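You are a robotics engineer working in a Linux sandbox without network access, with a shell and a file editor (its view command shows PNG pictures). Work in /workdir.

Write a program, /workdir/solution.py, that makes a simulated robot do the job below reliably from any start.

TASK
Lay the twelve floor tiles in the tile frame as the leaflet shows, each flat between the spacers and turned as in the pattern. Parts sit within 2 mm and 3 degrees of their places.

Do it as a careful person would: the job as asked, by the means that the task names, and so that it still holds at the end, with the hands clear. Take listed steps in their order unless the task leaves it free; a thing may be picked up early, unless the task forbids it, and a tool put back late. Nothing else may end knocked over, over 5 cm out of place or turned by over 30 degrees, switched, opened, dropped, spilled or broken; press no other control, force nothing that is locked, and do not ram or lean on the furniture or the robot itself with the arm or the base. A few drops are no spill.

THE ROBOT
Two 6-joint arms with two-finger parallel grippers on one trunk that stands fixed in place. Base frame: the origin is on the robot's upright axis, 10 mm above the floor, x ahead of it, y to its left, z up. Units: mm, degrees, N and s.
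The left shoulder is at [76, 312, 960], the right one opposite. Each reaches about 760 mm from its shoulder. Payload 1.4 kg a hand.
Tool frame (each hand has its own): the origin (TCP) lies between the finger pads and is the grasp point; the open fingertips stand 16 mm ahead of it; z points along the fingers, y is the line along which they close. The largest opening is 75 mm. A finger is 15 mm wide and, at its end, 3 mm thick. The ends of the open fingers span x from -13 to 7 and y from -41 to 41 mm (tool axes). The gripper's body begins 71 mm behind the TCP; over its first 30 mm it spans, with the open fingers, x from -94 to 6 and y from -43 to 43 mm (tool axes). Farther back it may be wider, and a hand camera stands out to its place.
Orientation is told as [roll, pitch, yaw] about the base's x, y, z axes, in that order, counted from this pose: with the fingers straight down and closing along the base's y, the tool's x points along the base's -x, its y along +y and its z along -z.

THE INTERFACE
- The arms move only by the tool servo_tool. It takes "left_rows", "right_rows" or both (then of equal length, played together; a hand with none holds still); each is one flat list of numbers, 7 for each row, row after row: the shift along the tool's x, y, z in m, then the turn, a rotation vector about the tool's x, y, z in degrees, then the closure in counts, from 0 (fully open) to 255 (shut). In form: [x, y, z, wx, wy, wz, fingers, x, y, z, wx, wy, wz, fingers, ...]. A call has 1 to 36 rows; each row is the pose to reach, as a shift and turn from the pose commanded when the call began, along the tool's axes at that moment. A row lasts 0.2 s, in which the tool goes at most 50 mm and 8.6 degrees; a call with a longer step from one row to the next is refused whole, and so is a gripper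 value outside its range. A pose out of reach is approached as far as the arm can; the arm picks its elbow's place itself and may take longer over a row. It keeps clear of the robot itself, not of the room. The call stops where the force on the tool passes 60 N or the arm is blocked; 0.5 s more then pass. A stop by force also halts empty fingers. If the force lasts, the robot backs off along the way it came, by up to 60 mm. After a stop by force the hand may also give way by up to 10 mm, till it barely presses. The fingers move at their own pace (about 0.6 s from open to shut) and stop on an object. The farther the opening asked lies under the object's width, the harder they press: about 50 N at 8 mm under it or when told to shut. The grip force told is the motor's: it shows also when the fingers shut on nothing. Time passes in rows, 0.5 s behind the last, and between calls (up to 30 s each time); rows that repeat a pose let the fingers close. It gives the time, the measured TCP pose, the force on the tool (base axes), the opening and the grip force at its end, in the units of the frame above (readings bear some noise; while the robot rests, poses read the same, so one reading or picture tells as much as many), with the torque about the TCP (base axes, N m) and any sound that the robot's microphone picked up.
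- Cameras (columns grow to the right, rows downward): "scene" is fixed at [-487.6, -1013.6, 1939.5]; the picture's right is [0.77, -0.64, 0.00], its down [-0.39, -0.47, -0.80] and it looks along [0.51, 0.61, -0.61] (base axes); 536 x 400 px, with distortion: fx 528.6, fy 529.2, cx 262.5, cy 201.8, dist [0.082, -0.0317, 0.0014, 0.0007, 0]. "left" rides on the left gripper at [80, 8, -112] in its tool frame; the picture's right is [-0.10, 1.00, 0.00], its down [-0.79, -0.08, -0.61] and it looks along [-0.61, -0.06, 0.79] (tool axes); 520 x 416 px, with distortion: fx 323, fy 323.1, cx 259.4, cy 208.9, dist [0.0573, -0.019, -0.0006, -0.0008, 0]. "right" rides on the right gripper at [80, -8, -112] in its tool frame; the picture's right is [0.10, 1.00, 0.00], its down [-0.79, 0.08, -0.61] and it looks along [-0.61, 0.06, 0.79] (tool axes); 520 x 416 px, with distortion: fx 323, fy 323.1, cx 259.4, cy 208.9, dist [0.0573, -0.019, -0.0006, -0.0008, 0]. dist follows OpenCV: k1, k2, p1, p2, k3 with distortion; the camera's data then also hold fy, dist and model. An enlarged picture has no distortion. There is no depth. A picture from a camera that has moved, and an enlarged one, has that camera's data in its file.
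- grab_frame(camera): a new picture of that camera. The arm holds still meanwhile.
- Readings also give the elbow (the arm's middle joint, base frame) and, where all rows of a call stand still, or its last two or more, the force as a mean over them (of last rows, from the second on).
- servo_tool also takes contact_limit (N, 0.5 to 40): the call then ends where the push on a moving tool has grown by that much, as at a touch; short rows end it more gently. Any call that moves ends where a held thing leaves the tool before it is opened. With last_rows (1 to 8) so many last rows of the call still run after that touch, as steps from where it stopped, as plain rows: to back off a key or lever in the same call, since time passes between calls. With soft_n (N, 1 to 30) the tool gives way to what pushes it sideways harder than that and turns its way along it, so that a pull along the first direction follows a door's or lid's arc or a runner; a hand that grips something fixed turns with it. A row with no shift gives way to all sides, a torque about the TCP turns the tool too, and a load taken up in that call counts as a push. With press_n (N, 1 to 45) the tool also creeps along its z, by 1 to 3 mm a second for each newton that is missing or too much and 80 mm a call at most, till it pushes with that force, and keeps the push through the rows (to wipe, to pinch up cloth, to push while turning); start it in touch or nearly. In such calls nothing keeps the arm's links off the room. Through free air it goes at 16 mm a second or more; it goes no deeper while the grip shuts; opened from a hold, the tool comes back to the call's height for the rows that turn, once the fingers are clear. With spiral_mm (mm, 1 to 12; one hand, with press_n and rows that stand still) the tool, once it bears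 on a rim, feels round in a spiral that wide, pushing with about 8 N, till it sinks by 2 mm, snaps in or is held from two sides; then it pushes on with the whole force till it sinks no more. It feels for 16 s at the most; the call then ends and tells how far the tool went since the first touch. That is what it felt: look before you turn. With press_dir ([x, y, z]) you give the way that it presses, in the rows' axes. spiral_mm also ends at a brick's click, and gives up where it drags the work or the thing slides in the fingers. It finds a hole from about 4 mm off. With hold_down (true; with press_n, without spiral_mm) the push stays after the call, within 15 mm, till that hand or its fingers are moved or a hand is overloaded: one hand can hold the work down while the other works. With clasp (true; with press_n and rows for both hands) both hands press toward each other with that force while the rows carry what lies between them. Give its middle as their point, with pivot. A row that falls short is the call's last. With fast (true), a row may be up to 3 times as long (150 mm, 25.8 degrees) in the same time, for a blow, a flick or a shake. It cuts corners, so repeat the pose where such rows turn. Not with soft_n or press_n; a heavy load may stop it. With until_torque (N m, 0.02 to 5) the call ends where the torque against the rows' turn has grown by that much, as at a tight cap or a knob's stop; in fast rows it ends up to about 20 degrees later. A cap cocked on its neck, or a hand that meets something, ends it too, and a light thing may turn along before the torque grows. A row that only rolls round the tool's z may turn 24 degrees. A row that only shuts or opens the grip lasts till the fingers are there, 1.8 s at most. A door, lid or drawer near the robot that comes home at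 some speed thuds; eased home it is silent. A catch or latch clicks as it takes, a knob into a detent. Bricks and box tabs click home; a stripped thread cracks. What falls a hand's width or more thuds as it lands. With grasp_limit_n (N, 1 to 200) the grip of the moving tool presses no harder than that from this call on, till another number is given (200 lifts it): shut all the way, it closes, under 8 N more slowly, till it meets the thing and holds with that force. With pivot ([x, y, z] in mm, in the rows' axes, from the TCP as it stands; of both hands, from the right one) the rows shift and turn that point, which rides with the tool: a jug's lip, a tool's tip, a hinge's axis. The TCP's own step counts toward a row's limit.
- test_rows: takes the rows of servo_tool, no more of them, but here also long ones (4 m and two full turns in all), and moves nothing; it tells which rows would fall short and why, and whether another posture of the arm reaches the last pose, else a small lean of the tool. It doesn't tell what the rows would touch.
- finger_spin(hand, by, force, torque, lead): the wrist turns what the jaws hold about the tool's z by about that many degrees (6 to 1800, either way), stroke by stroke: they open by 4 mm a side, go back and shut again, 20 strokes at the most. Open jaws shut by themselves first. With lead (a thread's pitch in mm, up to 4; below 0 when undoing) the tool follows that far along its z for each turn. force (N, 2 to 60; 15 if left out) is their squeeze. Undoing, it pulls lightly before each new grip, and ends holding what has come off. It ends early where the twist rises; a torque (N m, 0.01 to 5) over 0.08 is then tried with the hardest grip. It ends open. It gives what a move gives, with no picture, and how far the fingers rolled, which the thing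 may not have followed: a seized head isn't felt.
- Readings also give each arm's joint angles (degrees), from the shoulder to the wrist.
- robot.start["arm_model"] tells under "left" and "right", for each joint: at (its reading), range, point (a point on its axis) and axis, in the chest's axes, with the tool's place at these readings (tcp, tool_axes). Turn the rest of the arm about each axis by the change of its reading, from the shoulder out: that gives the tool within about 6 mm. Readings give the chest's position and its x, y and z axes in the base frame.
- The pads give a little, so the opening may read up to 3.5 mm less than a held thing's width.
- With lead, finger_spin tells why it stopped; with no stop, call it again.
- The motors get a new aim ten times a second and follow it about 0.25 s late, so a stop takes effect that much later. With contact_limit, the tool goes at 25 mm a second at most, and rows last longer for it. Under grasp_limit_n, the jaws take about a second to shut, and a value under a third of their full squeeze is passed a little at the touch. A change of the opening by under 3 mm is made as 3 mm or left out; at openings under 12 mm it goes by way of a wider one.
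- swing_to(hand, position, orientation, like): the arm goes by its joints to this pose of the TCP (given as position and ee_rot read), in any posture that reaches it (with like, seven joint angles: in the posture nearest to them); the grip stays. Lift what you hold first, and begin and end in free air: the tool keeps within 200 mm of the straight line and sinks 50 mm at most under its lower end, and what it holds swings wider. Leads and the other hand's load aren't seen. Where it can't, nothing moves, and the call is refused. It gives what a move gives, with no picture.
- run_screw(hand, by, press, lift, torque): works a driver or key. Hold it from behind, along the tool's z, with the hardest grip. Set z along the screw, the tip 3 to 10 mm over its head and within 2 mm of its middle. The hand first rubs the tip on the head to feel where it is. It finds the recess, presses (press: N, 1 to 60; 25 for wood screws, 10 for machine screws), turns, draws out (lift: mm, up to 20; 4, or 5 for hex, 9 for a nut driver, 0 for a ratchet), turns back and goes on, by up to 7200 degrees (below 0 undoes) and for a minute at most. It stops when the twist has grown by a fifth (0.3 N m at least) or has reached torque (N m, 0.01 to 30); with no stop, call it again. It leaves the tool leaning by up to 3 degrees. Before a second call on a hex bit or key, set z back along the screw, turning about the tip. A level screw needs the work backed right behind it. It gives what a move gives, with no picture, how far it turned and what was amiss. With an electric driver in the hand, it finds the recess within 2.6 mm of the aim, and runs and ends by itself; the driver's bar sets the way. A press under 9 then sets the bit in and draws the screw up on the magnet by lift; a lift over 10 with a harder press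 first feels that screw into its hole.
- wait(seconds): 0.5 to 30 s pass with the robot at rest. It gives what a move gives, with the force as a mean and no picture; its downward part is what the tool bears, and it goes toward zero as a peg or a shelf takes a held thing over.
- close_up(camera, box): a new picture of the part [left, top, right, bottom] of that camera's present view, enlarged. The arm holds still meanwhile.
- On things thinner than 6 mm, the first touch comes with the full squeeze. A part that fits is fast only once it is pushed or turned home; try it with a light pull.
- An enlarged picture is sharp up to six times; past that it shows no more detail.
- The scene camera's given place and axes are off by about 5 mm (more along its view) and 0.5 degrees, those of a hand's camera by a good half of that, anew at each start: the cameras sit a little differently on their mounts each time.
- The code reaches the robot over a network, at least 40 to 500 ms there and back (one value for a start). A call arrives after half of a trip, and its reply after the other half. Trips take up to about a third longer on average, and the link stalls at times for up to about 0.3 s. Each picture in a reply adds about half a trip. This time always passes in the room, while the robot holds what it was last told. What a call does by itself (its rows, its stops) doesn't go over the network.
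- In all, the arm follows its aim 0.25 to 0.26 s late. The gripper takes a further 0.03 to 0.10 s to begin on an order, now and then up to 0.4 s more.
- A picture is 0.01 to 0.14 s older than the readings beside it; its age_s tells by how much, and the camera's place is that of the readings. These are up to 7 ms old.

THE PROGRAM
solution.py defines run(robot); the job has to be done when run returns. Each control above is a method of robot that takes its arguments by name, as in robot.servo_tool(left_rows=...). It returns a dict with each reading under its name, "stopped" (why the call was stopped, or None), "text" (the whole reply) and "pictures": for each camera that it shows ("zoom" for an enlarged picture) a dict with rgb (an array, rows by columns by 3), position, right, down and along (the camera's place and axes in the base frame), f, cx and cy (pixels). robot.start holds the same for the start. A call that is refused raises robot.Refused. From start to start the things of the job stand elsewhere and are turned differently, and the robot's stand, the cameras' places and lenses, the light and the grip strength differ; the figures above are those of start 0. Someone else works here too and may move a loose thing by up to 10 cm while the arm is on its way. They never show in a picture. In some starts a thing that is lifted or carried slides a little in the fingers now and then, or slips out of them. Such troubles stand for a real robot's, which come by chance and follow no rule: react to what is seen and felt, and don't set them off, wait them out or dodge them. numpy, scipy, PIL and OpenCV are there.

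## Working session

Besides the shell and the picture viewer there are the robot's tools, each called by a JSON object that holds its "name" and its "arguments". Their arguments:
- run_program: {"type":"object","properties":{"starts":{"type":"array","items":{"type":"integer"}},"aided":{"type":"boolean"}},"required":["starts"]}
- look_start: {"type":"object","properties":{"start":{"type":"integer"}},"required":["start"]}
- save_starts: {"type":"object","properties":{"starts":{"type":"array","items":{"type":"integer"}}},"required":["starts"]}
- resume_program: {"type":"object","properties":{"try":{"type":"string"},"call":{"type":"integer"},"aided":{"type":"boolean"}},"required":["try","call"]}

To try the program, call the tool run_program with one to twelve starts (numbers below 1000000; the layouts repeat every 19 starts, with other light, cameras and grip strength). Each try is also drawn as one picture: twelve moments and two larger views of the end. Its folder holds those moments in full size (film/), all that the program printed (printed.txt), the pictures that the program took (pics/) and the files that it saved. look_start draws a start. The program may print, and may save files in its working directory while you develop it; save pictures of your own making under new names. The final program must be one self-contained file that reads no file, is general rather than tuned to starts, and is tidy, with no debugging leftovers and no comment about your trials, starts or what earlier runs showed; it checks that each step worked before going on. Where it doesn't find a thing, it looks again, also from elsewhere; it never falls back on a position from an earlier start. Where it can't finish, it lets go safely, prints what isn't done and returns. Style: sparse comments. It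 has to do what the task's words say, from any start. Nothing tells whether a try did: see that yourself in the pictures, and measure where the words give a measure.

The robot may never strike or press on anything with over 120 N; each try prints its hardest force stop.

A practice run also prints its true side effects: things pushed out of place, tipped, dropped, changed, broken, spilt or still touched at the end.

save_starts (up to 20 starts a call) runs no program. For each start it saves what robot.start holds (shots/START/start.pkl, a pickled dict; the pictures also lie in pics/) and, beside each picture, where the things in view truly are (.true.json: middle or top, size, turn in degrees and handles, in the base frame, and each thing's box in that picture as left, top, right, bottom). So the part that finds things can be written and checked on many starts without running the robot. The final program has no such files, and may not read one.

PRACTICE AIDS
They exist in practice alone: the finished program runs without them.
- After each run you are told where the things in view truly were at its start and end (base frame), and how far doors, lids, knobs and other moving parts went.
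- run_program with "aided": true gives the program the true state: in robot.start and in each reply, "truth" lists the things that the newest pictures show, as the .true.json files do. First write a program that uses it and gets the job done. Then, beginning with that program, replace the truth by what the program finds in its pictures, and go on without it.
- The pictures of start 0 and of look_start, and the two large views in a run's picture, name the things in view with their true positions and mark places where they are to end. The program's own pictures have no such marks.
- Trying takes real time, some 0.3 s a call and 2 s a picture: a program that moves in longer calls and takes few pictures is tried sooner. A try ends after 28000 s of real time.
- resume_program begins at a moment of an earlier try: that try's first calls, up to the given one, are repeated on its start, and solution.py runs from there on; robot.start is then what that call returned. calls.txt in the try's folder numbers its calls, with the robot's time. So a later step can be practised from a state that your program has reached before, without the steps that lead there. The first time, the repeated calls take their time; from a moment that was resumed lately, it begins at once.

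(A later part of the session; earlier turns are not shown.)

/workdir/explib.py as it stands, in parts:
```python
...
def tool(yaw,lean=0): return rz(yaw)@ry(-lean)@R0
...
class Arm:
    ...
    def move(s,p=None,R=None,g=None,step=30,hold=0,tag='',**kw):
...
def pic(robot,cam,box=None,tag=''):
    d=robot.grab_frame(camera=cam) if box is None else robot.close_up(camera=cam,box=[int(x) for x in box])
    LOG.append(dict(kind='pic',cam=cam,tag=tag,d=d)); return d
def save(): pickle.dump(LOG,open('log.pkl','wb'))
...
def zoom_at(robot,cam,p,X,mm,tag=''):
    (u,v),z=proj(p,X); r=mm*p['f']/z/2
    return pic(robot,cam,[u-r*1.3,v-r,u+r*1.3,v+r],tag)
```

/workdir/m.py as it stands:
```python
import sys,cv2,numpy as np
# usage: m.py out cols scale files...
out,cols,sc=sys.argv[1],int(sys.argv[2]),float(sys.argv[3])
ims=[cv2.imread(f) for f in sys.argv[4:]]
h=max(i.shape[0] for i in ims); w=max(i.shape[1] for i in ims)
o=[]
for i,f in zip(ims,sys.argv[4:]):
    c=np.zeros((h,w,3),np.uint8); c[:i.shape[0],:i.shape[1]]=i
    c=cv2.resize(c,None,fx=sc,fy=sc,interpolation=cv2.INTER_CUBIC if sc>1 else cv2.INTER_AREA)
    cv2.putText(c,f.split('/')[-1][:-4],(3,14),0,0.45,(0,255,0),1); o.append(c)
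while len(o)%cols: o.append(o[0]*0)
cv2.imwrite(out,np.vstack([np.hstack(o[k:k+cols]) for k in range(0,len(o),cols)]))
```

View /workdir/v/a.png

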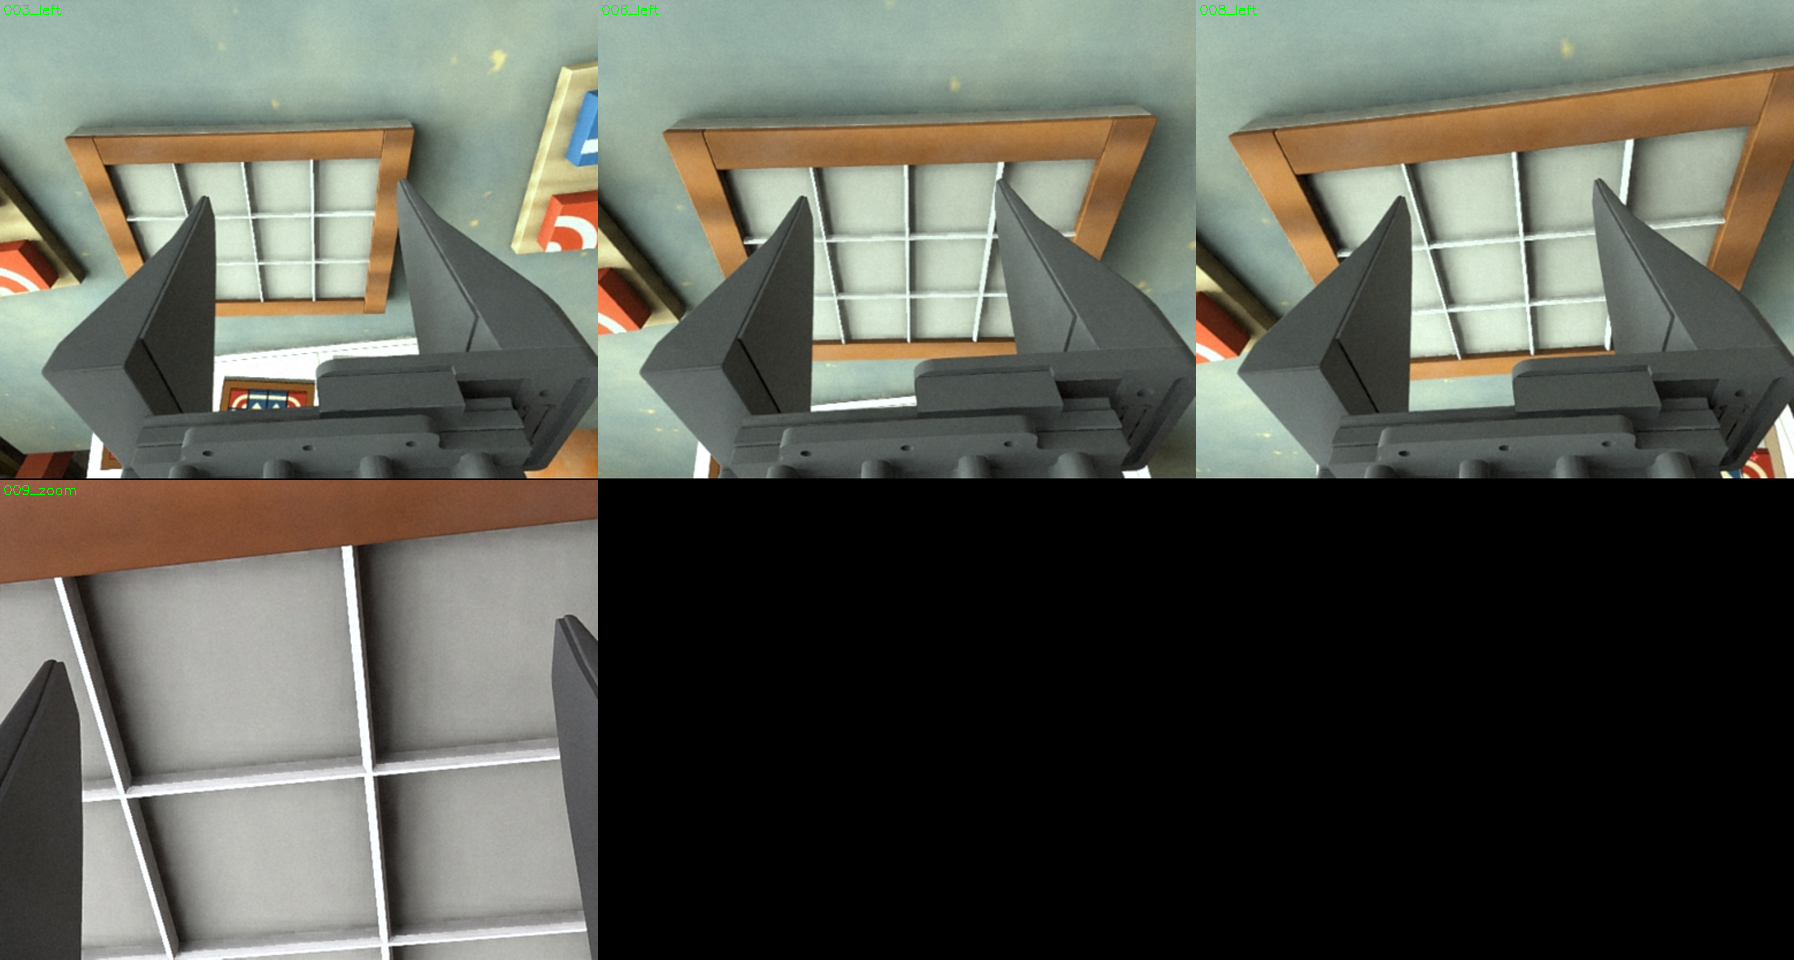

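```bash
cd /workdir; python3 m.py v/a.png 3 1.15 runs/004_start8/pics/01*.png runs/004_start8/pics/02*.png
```

```text
(no output)
```

View /workdir/v/a.png

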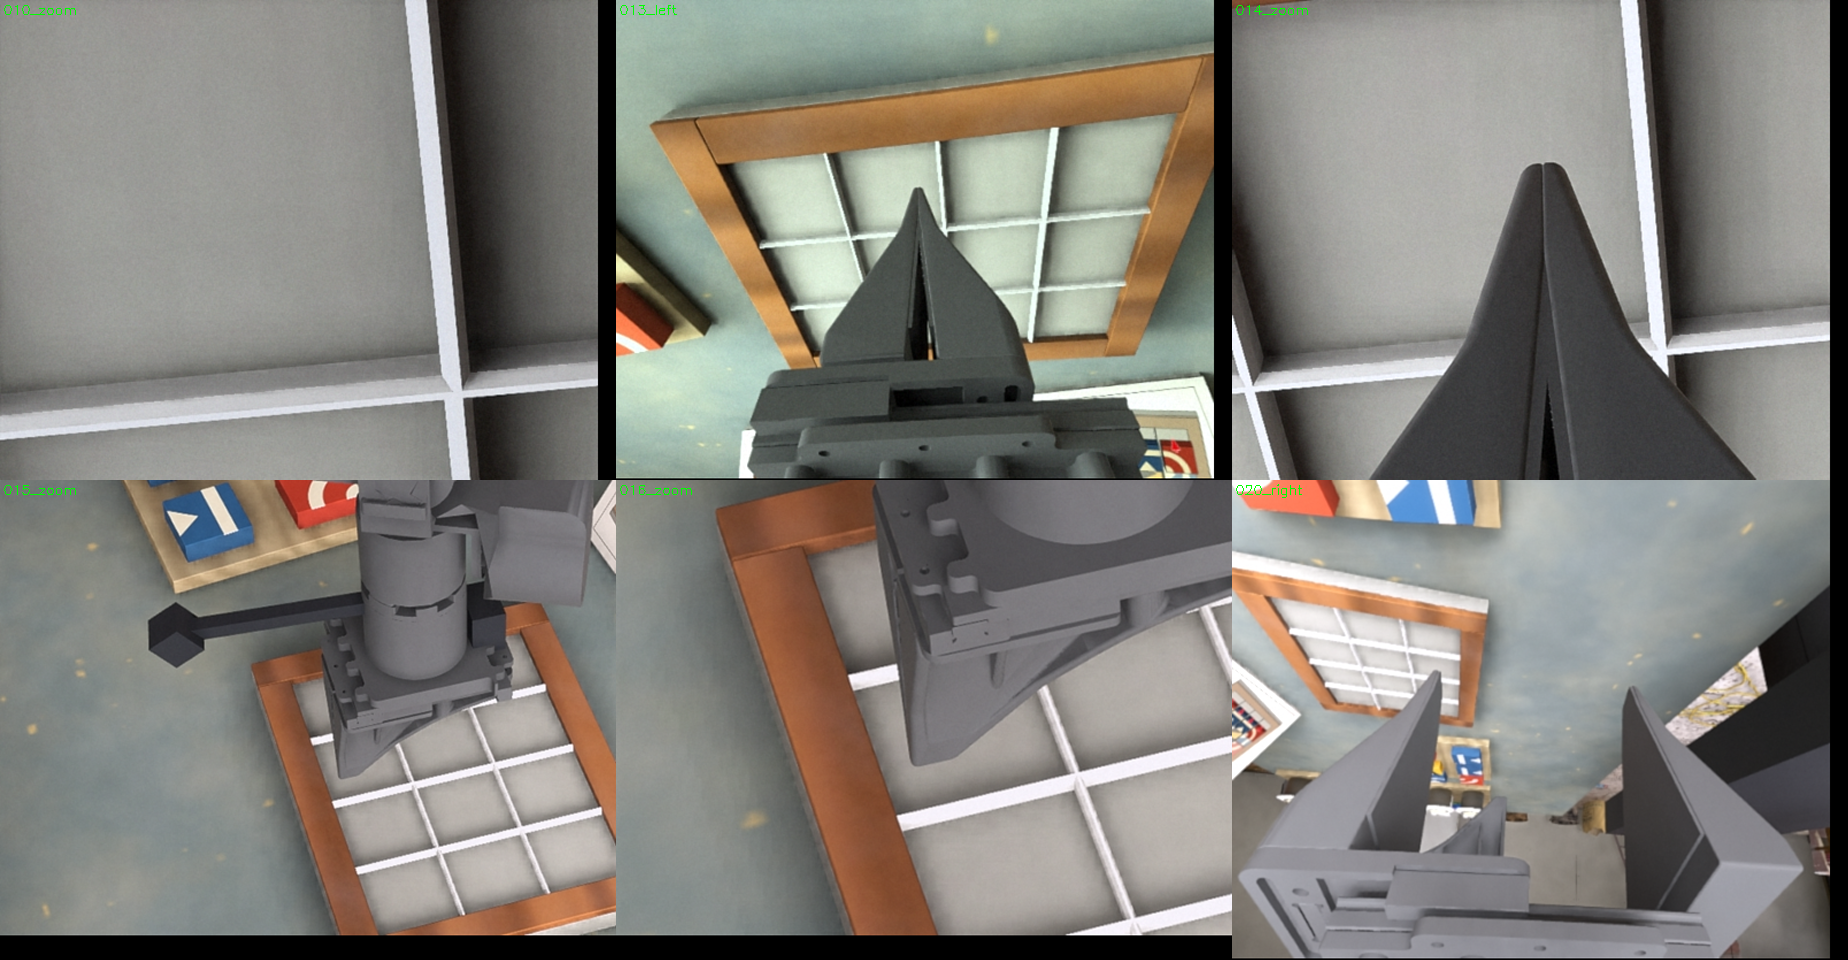

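```bash
cd /workdir; sed -i 's/box=\[int(x) for x in box\]/box=[int(np.clip(x,0,m)) for x,m in zip(box,(536,400,536,400) if cam=="scene" else (520,416,520,416))]/' explib.py; cat > e1.py <<'E'
def run(robot):
  try:
    L=Arm(robot,'left'); Rr=Arm(robot,'right')
    L.move([380,80,880],tool(0),g=255)
    Rr.move([380,-150,900],tool(90,50))
    d=pic(robot,'right'); p=d['pictures']['right']
    zoom_at(robot,'right',p,L.p+[0,0,30],140)
    zoom_at(robot,'right',p,L.p,70)
    L.move([380,80,880],tool(-90),g=80)
    zoom_at(robot,'right',p,L.p+[0,0,30],140)
    zoom_at(robot,'right',p,L.p,70)
    Rr.move([300,-300,950],tool(0,0))
    L.move([480,80,830],tool(0,10),g=80)
    for i in range(12): L.move(L.cp+[1,0,0],tag='x+1')
    for i in range(16): L.move(L.cp+[-1,0,0],tag='x-1')
    for i in range(12): L.move(L.cp+[0,1,0],tag='y+1')
    for i in range(16): L.move(L.cp+[0,-1,0],tag='y-1')
    for i in range(8): L.move(L.cp+[0,0,-2],tag='z-2')
    for i in range(8): L.move(L.cp+[0,0,2],tag='z+2')
    for i in range(3): L.move(hold=3,tag='hold')
    d=robot.wait(seconds=3); print(d['left_position'])
    d=robot.swing_to(hand='left',position=[380,100,900],orientation=[0,0,0]); print(d['text'])
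  finally: save()
E
cat explib.py e1.py > solution.py
```

```text
(no output)
```

{"name": "run_program", "arguments": {"starts": [8]}}

```text
start 8: the program ran to its end; ended at 103 s after 87 calls; force stops 0; side effects: none; picture: runs/005_start8/film.png
truly, at the start (base frame, mm): tile frame middle [519.0, 44.0, 747.0], turned -95.0 degrees; red corner tile middle [522.0, -182.0, 756.0], turned 3.0 degrees; blue border tile middle [446.0, 398.0, 756.0], turned -89.0 degrees; blue border tile middle [529.0, -264.0, 756.0], turned -173.0 degrees; red corner tile middle [445.0, 480.0, 756.0], turned 0.0 degrees; blue border tile middle [447.0, 316.0, 756.0], turned -88.0 degrees; yellow centre tile middle [535.0, -345.0, 756.0], turned 3.0 degrees; yellow centre tile middle [528.0, 413.0, 756.0], turned 91.0 degrees; blue border tile middle [441.0, -188.0, 756.0], turned 97.0 degrees; red corner tile middle [454.0, -352.0, 756.0], turned -86.0 degrees; blue border tile middle [527.0, 481.0, 756.0], turned -178.0 degrees; blue border tile middle [447.0, -270.0, 756.0], turned 3.0 degrees; red corner tile middle [529.0, 317.0, 756.0], turned 1.0 degrees; first tile board middle [487.0, 399.0, 742.0], turned -89.0 degrees; second tile board middle [488.0, -267.0, 742.0], turned -85.0 degrees
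truly, at the end (base frame, mm): tile frame middle [519.0, 44.0, 747.0], turned -95.0 degrees; red corner tile middle [522.0, -182.0, 756.0], turned 3.0 degrees; blue border tile middle [446.0, 398.0, 756.0], turned -89.0 degrees; blue border tile middle [529.0, -264.0, 756.0], turned -173.0 degrees; red corner tile middle [445.0, 480.0, 756.0], turned 0.0 degrees; blue border tile middle [447.0, 316.0, 756.0], turned -88.0 degrees; yellow centre tile middle [535.0, -345.0, 756.0], turned 3.0 degrees; yellow centre tile middle [528.0, 413.0, 756.0], turned 91.0 degrees; blue border tile middle [441.0, -188.0, 756.0], turned 97.0 degrees; red corner tile middle [454.0, -352.0, 756.0], turned -86.0 degrees; blue border tile middle [527.0, 481.0, 756.0], turned -178.0 degrees; blue border tile middle [447.0, -270.0, 756.0], turned 3.0 degrees; red corner tile middle [529.0, 317.0, 756.0], turned 1.0 degrees; second tile board middle [488.0, -267.0, 742.0], turned -85.0 degrees; first tile board middle [487.0, 399.0, 742.0], turned -89.0 degrees; tile leaflet middle [797.0, 20.0, 869.0], turned -88.0 degrees

z-2      l t=81.0 cmd [476.  76. 822.] err [-0.2  2.2  5.3] rot [-0.3   0.2  -0.25] F [-1.1  1.5  0.9] w 51.9 0.1 
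z-2      l t=82.0 cmd [476.  76. 820.] err [0.9 1.7 7.3] rot [-0.49 -0.1  -0.29] F [-1.7  1.4  1.4] w 51.9 0.0 
z-2      l t=83.0 cmd [476.  76. 818.] err [2.3 1.1 9.3] rot [-0.59 -0.4  -0.21] F [0.8 0.8 1.2] w 51.9 0.1 
z-2      l t=84.0 cmd [476.  76. 816.] err [ 3.6  0.2 11.2] rot [-0.79 -0.7  -0.24] F [0.3 1.1 2.1] w 51.9 0.0 
z-2      l t=85.0 cmd [476.  76. 814.] err [ 4.1 -0.5 12.8] rot [-0.89 -0.9  -0.26] F [1.1 0.2 1.7] w 51.9 0.1 
z+2      l t=86.1 cmd [476.  76. 816.] err [ 4.5 -0.6 10.8] rot [-0.89 -1.   -0.26] F [ 0.5 -0.9  2.1] w 51.9 0.1 
z+2      l t=87.1 cmd [476.  76. 818.] err [ 4.5 -0.6  8.9] rot [-0.89 -1.   -0.26] F [-2.3  2.4  0.2] w 51.9 0.0 
z+2      l t=88.1 cmd [476.  76. 820.] err [ 4.3 -0.4  6.9] rot [-0.89 -0.9  -0.26] F [-3.6  3.2  0.4] w 51.9 0.0 
z+2      l t=89.1 cmd [476.  76. 822.] err [3.6 0.2 4.7] rot [-0.79 -0.7  -0.24] F [-3.3  1.7  1. ] w 51.9 0.1 
z+2      l t=90.2 cmd [476.  76. 824.] err [2.5 0.5 2.7] rot [-0.59 -0.4  -0.21] F [-4.   3.1 -0.8] w 51.9 0.1 
z+2      l t=91.2 cmd [476.  76. 826.] err [0.6 1.6 0.9] rot [-0.39  0.   -0.27] F [-5.7  3.9 -0.2] w 51.9 0.1 
z+2      l t=92.2 cmd [476.  76. 828.] err [ 0.4  1.7 -1. ] rot [-0.39  0.   -0.27] F [-3.3  2.  -0.9] w 51.9 0.1 
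z+2      l t=93.2 cmd [476.  76. 830.] err [-1.   2.4 -3.1] rot [-0.2   0.4  -0.23] F [-5.3  3.3 -0.7] w 51.9 0.1 
hold     l t=94.8 cmd [476.  76. 830.] err [-1.5  2.6 -3.1] rot [-0.2   0.5  -0.23] F [-5.1  2.9 -1.5] w 51.9 0.0 
hold     l t=96.5 cmd [476.  76. 830.] err [-1.5  2.6 -3.1] rot [-0.2   0.5  -0.23] F [-4.9  3.5 -0.4] w 51.9 0.0 
hold     l t=98.1 cmd [476.  76. 830.] err [-1.5  2.6 -3.1] rot [-0.2   0.5  -0.23] F [-4.8  3.5 -0.4] w 51.9 0.1 
[474.5, 78.6, 827.0]
time_s: 103.1
left_position: [394.1, 98.3, 901.9]
left_ee_rot: [-0.4, -2.8, -0.6]
left_force: [4.3, -1.8, 2.2]
left_moment: [0.0, -0.19, -0.05]
left_width: 51.9
left_gripper_force: 0.1
left_joint angles: [28.5, 33.9, 0.0, 77.8, 65.6, 90.9, 27.9]
left_elbow: [207.0, 220.0, 1178.9]
right_position: [295.1, -297.1, 949.5]
right_ee_rot: [0.4, -0.1, 0.7]
right_force: [-4.3, 0.8, -2.2]
right_moment: [0.06, -0.04, 0.02]
right_width: 75.0
right_gripper_force: 0.1
right_joint angles: [0.4, 1.9, 0.0, 109.6, 68.4, 89.6, -0.3]
right_elbow: [88.9, -300.1, 1223.9]
chest position: [0.1, -0.0, 960.0]
chest axes: [[1.0, 0.0, 0.0001], [0.0, 1.0, 0.0], [-0.0001, 0.0, 1.0]]
```

```bash
cd /workdir; cut -c1-200 runs/005_start8/printed.txt | head -64; python3 m.py v/a.png 3 1.15 runs/005_start8/pics/00[1-9]*.png runs/005_start8/pics/01*.png
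```

```text
         l t=3.3 cmd [380.  80. 880.] err [ 1.5 -1.2  1.1] rot [-1.11 -0.69 -1.11] F [-5.9  3.1 -1.4] w 0.0 39.8 
         r t=6.9 cmd [ 380. -150.  900.] err [-9.  -7.9 -4.2] rot [-1.79  2.57 -1.93] F [-3.5  0.4 -0.6] w 75.0 0.0 
         l t=12.0 cmd [380.  80. 880.] err [-2.4  1.8 -7.9] rot [0.76 1.52 2.91] F [ 5.7 -5.   0.5] w 51.9 0.0 
         r t=16.4 cmd [ 300. -300.  950.] err [-0.9  4.1 -1.5] rot [ 1.22 -1.08  2.31] F [-5.5  0.6 -3. ] w 75.0 0.1 
         l t=19.6 cmd [480.  80. 830.] err [-8.1 -0.2  5.7] rot [-0.08  0.8  -2.82] F [-8.2  3.5  0. ] w 51.9 0.1 
x+1      l t=20.6 cmd [481.  80. 830.] err [-5.8 -2.5  5.4] rot [-0.29  0.3  -0.85] F [-9.   4.4  0.7] w 51.9 0.1 
x+1      l t=21.6 cmd [482.  80. 830.] err [-5.2 -3.   5.7] rot [-0.39  0.1  -0.87] F [-10.2   4.4  -0.3] w 51.9 0.0 
x+1      l t=22.6 cmd [483.  80. 830.] err [-5.5 -3.5  5.5] rot [-0.39  0.   -0.87] F [-9.5  4.3 -0.5] w 51.9 0.0 
x+1      l t=23.7 cmd [484.  80. 830.] err [-5.6 -4.1  5.1] rot [-0.39  0.   -0.87] F [-9.3  4.6 -0.3] w 51.9 0.0 
x+1      l t=24.7 cmd [485.  80. 830.] err [-3.9 -3.9  5.3] rot [-0.59 -0.3  -0.71] F [-9.6  5.  -0.5] w 51.9 0.0 
x+1      l t=25.7 cmd [486.  80. 830.] err [-1.9 -4.2  5.7] rot [-0.69 -0.6  -0.63] F [-10.1   3.9  -0.8] w 51.9 0.1 
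x+1      l t=26.7 cmd [487.  80. 830.] err [-2.1 -4.6  5.9] rot [-0.69 -0.6  -0.63] F [-9.8  4.6 -0.1] w 51.9 0.0 
x+1      l t=27.8 cmd [488.  80. 830.] err [-2.5 -3.9  4.6] rot [-0.59 -0.4  -0.51] F [-10.3   4.4  -1. ] w 51.9 0.0 
x+1      l t=28.9 cmd [489.  80. 830.] err [-2.4 -3.2  5.1] rot [-0.69 -0.5  -0.42] F [-10.1   3.8  -1.3] w 51.9 0.0 
x+1      l t=29.9 cmd [490.  80. 830.] err [-2.7 -3.7  5.3] rot [-0.69 -0.5  -0.42] F [-10.6   5.4  -0.7] w 51.9 0.0 
x+1      l t=30.9 cmd [491.  80. 830.] err [-2.5 -4.4  5.3] rot [-0.69 -0.5  -0.42] F [-9.9  3.9 -0.8] w 51.9 0.1 
x+1      l t=31.9 cmd [492.  80. 830.] err [-2.  -4.1  5.4] rot [-0.69 -0.6  -0.33] F [-10.3   4.6  -0.6] w 51.9 0.1 
x-1      l t=33.0 cmd [491.  80. 830.] err [-1.1 -4.   5.5] rot [-0.69 -0.5  -0.32] F [-6.4  2.6  0.1] w 51.9 0.0 
x-1      l t=34.0 cmd [490.  80. 830.] err [-0.2 -4.1  5.6] rot [-0.69 -0.5  -0.32] F [-6.3  2.9 -0.6] w 51.9 0.1 
x-1      l t=35.0 cmd [489.  80. 830.] err [ 0.8 -4.1  5.6] rot [-0.69 -0.6  -0.33] F [-2.1  1.1  1.2] w 51.9 0.0 
x-1      l t=36.0 cmd [488.  80. 830.] err [ 1.8 -4.1  5.7] rot [-0.69 -0.6  -0.33] F [ 1.4 -0.6  1.6] w 51.9 0.0 
x-1      l t=37.0 cmd [487.  80. 830.] err [ 2.3 -3.7  5.3] rot [-0.69 -0.5  -0.32] F [ 3.2 -1.8  1.1] w 51.9 0.0 
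x-1      l t=38.1 cmd [486.  80. 830.] err [ 1.6 -2.8  3.5] rot [-0.49 -0.1  -0.29] F [ 3.3 -2.   1.1] w 51.9 0.1 
x-1      l t=39.1 cmd [485.  80. 830.] err [ 0.4 -2.2  1.2] rot [-0.3   0.2  -0.35] F [ 3.5 -2.   1.4] w 51.9 0.0 
x-1      l t=40.1 cmd [484.  80. 830.] err [-0.3 -1.7 -0.7] rot [-0.2   0.5  -0.33] F [ 5.4 -2.7  1.5] w 51.9 0.0 
x-1      l t=41.1 cmd [483.  80. 830.] err [-0.8 -1.  -2.8] rot [ 0.   0.8 -0.4] F [ 6.2 -3.3  0.1] w 51.9 0.1 
x-1      l t=42.1 cmd [482.  80. 830.] err [-0.5 -0.6 -3.6] rot [ 0.   0.9 -0.4] F [ 6.8 -3.7 -0.3] w 51.9 0.1 
x-1      l t=43.2 cmd [481.  80. 830.] err [-1.4  0.3 -6.5] rot [ 0.2   1.3  -0.37] F [ 6.8 -4.4  0.2] w 51.9 0.0 
x-1      l t=44.2 cmd [480.  80. 830.] err [-2.2  0.6 -8.6] rot [ 0.3   1.5  -0.45] F [ 8.8 -3.9 -0.6] w 51.9 0.0 
x-1      l t=45.2 cmd [479.  80. 830.] err [-1.4  0.6 -9.1] rot [ 0.3   1.5  -0.45] F [ 8.5 -3.5 -0.6] w 51.9 0.1 
x-1      l t=46.2 cmd [478.  80. 830.] err [ -2.8   0.9 -11.8] rot [ 0.5   1.8  -0.52] F [ 9.5 -4.7 -0.1] w 51.9 0.0 
x-1      l t=47.3 cmd [477.  80. 830.] err [ -1.5   0.5 -11.3] rot [ 0.4   1.7  -0.54] F [ 8.6 -5.1 -0.4] w 51.9 0.1 
x-1      l t=48.3 cmd [476.  80. 830.] err [ -2.    1.3 -11.1] rot [ 0.5   1.7  -0.42] F [ 9.9 -4.  -0.4] w 51.9 0.1 
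y+1      l t=49.3 cmd [476.  81. 830.] err [ -2.9   1.1 -11.4] rot [ 0.5   1.8  -0.42] F [ 8.8 -4.2 -1.8] w 51.9 0.1 
y+1      l t=50.3 cmd [476.  82. 830.] err [ -4.2   1.3 -11.2] rot [ 0.5   1.8  -0.32] F [ 8.1 -5.7 -0.7] w 51.9 0.0 
y+1      l t=51.4 cmd [476.  83. 830.] err [ -3.3   0.5 -11.1] rot [ 0.4   1.7  -0.34] F [ 7.9 -4.1 -1. ] w 51.9 0.0 
y+1      l t=52.4 cmd [476.  84. 830.] err [ -3.   -0.3 -11.1] rot [ 0.4   1.7  -0.34] F [ 6.9 -3.5 -1.1] w 51.9 0.0 
y+1      l t=53.4 cmd [476.  85. 830.] err [ -3.2  -1.1 -11. ] rot [ 0.4   1.7  -0.24] F [ 8.8 -4.4 -0.8] w 51.9 0.1 
y+1      l t=54.4 cmd [476.  86. 830.] err [ -3.6  -1.3 -10.6] rot [ 0.4   1.7  -0.24] F [ 8.1 -4.4 -1.2] w 51.9 0.0 
y+1      l t=55.4 cmd [476.  87. 830.] err [ -4.9  -1.3 -10.4] rot [ 0.5   1.8  -0.22] F [ 8.4 -5.  -0.4] w 51.9 0.0 
y+1      l t=56.5 cmd [476.  88. 830.] err [ -5.   -2.2 -10.9] rot [ 0.4   1.7  -0.24] F [ 8.1 -4.8 -1. ] w 51.9 0.0 
y+1      l t=57.5 cmd [476.  89. 830.] err [ -5.2  -2.9 -10.6] rot [ 0.4   1.6  -0.24] F [ 8.3 -4.8 -0.8] w 51.9 0.0 
y+1      l t=58.5 cmd [476.  90. 830.] err [-4.3 -3.1 -9.7] rot [ 0.4   1.5  -0.14] F [ 9.1 -5.2 -1.1] w 51.9 0.1 
y+1      l t=59.5 cmd [476.  91. 830.] err [-3.8 -2.5 -9.6] rot [ 0.4   1.5  -0.04] F [ 8.  -4.3 -0.9] w 51.9 0.0 
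y+1      l t=60.5 cmd [476.  92. 830.] err [ -4.6  -2.7 -10.1] rot [ 0.4   1.6  -0.14] F [ 8.7 -5.4 -1.3] w 51.9 0.1 
y-1      l t=61.6 cmd [476.  91. 830.] err [ -4.3  -1.7 -10.1] rot [ 0.4   1.6  -0.14] F [ 8.4 -5.5 -0.8] w 51.9 0.1 
y-1      l t=62.6 cmd [476.  90. 830.] err [ -4.3  -0.8 -10.2] rot [ 0.4   1.6  -0.14] F [ 4.9 -4.2 -1. ] w 51.9 0.0 
y-1      l t=63.6 cmd [476.  89. 830.] err [ -4.4   0.1 -10.2] rot [ 0.4   1.6  -0.14] F [ 4.7 -3.6 -1.3] w 51.9 0.0 
y-1      l t=64.6 cmd [476.  88. 830.] err [ -4.4   1.  -10.2] rot [ 0.4   1.6  -0.14] F [ 1.8 -0.6 -0.9] w 51.9 0.0 
y-1      l t=65.6 cmd [476.  87. 830.] err [ -5.2   1.  -10.2] rot [ 0.4   1.6  -0.24] F [ 2.4 -0.3 -0.5] w 51.9 0.1 
y-1      l t=66.7 cmd [476.  86. 830.] err [ -5.2   1.9 -10.2] rot [ 0.4   1.6  -0.24] F [ 2.1 -0.6 -1.1] w 51.9 0.0 
y-1      l t=67.7 cmd [476.  85. 830.] err [ -5.1   2.4 -10.2] rot [ 0.4   1.6  -0.24] F [-1.4  0.7 -1.6] w 51.9 0.0 
y-1      l t=68.7 cmd [476.  84. 830.] err [ -5.2   3.2 -10.2] rot [ 0.4   1.6  -0.34] F [-1.5  0.5 -1.1] w 51.9 0.0 
y-1      l t=69.7 cmd [476.  83. 830.] err [-4.7  3.5 -9.7] rot [ 0.4   1.5  -0.34] F [-3.6  2.  -1.9] w 51.9 0.1 
y-1      l t=70.7 cmd [476.  82. 830.] err [-4.8  4.2 -9.7] rot [ 0.3   1.4  -0.35] F [-3.7  2.6 -2.3] w 51.9 0.0 
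y-1      l t=71.8 cmd [476.  81. 830.] err [-4.8  5.2 -9.7] rot [ 0.3   1.4  -0.25] F [-3.7  2.3 -1.6] w 51.9 0.0 
y-1      l t=72.8 cmd [476.  80. 830.] err [-4.7  5.8 -9.2] rot [ 0.3   1.4  -0.15] F [-2.5  3.1 -1.8] w 51.9 0.1 
y-1      l t=73.8 cmd [476.  79. 830.] err [-2.4  4.  -6.6] rot [ 0.   0.8 -0.2] F [-3.2  3.8 -2.1] w 51.9 0.0 
y-1      l t=74.8 cmd [476.  78. 830.] err [-2.1  4.2 -5.6] rot [ 0.   0.8 -0.2] F [-4.8  4.6 -1.5] w 51.9 0.1 
y-1      l t=75.9 cmd [476.  77. 830.] err [-2.4  4.7 -5.5] rot [ 0.   0.8 -0.2] F [-3.5  3.5 -0.2] w 51.9 0.0 
y-1      l t=76.9 cmd [476.  76. 830.] err [-0.6  3.7 -2.8] rot [-0.2   0.4  -0.23] F [-4.9  3.3 -1. ] w 51.9 0.1 
z-2      l t=77.9 cmd [476.  76. 828.] err [-0.9  2.9 -0.4] rot [-0.2   0.4  -0.23] F [-3.5  2.9 -0.3] w 51.9 0.1 
z-2      l t=78.9 cmd [476.  76. 826.] err [-0.9  2.8  1.5] rot [-0.2   0.4  -0.23] F [-6.1  5.5 -0.8] w 51.9 0.1 
z-2      l t=79.9 cmd [476.  76. 824.] err [-0.9  2.8  3.5] rot [-0.2   0.4  -0.23] F [-1.9  1.8  0.4] w 51.9 0.0 
```

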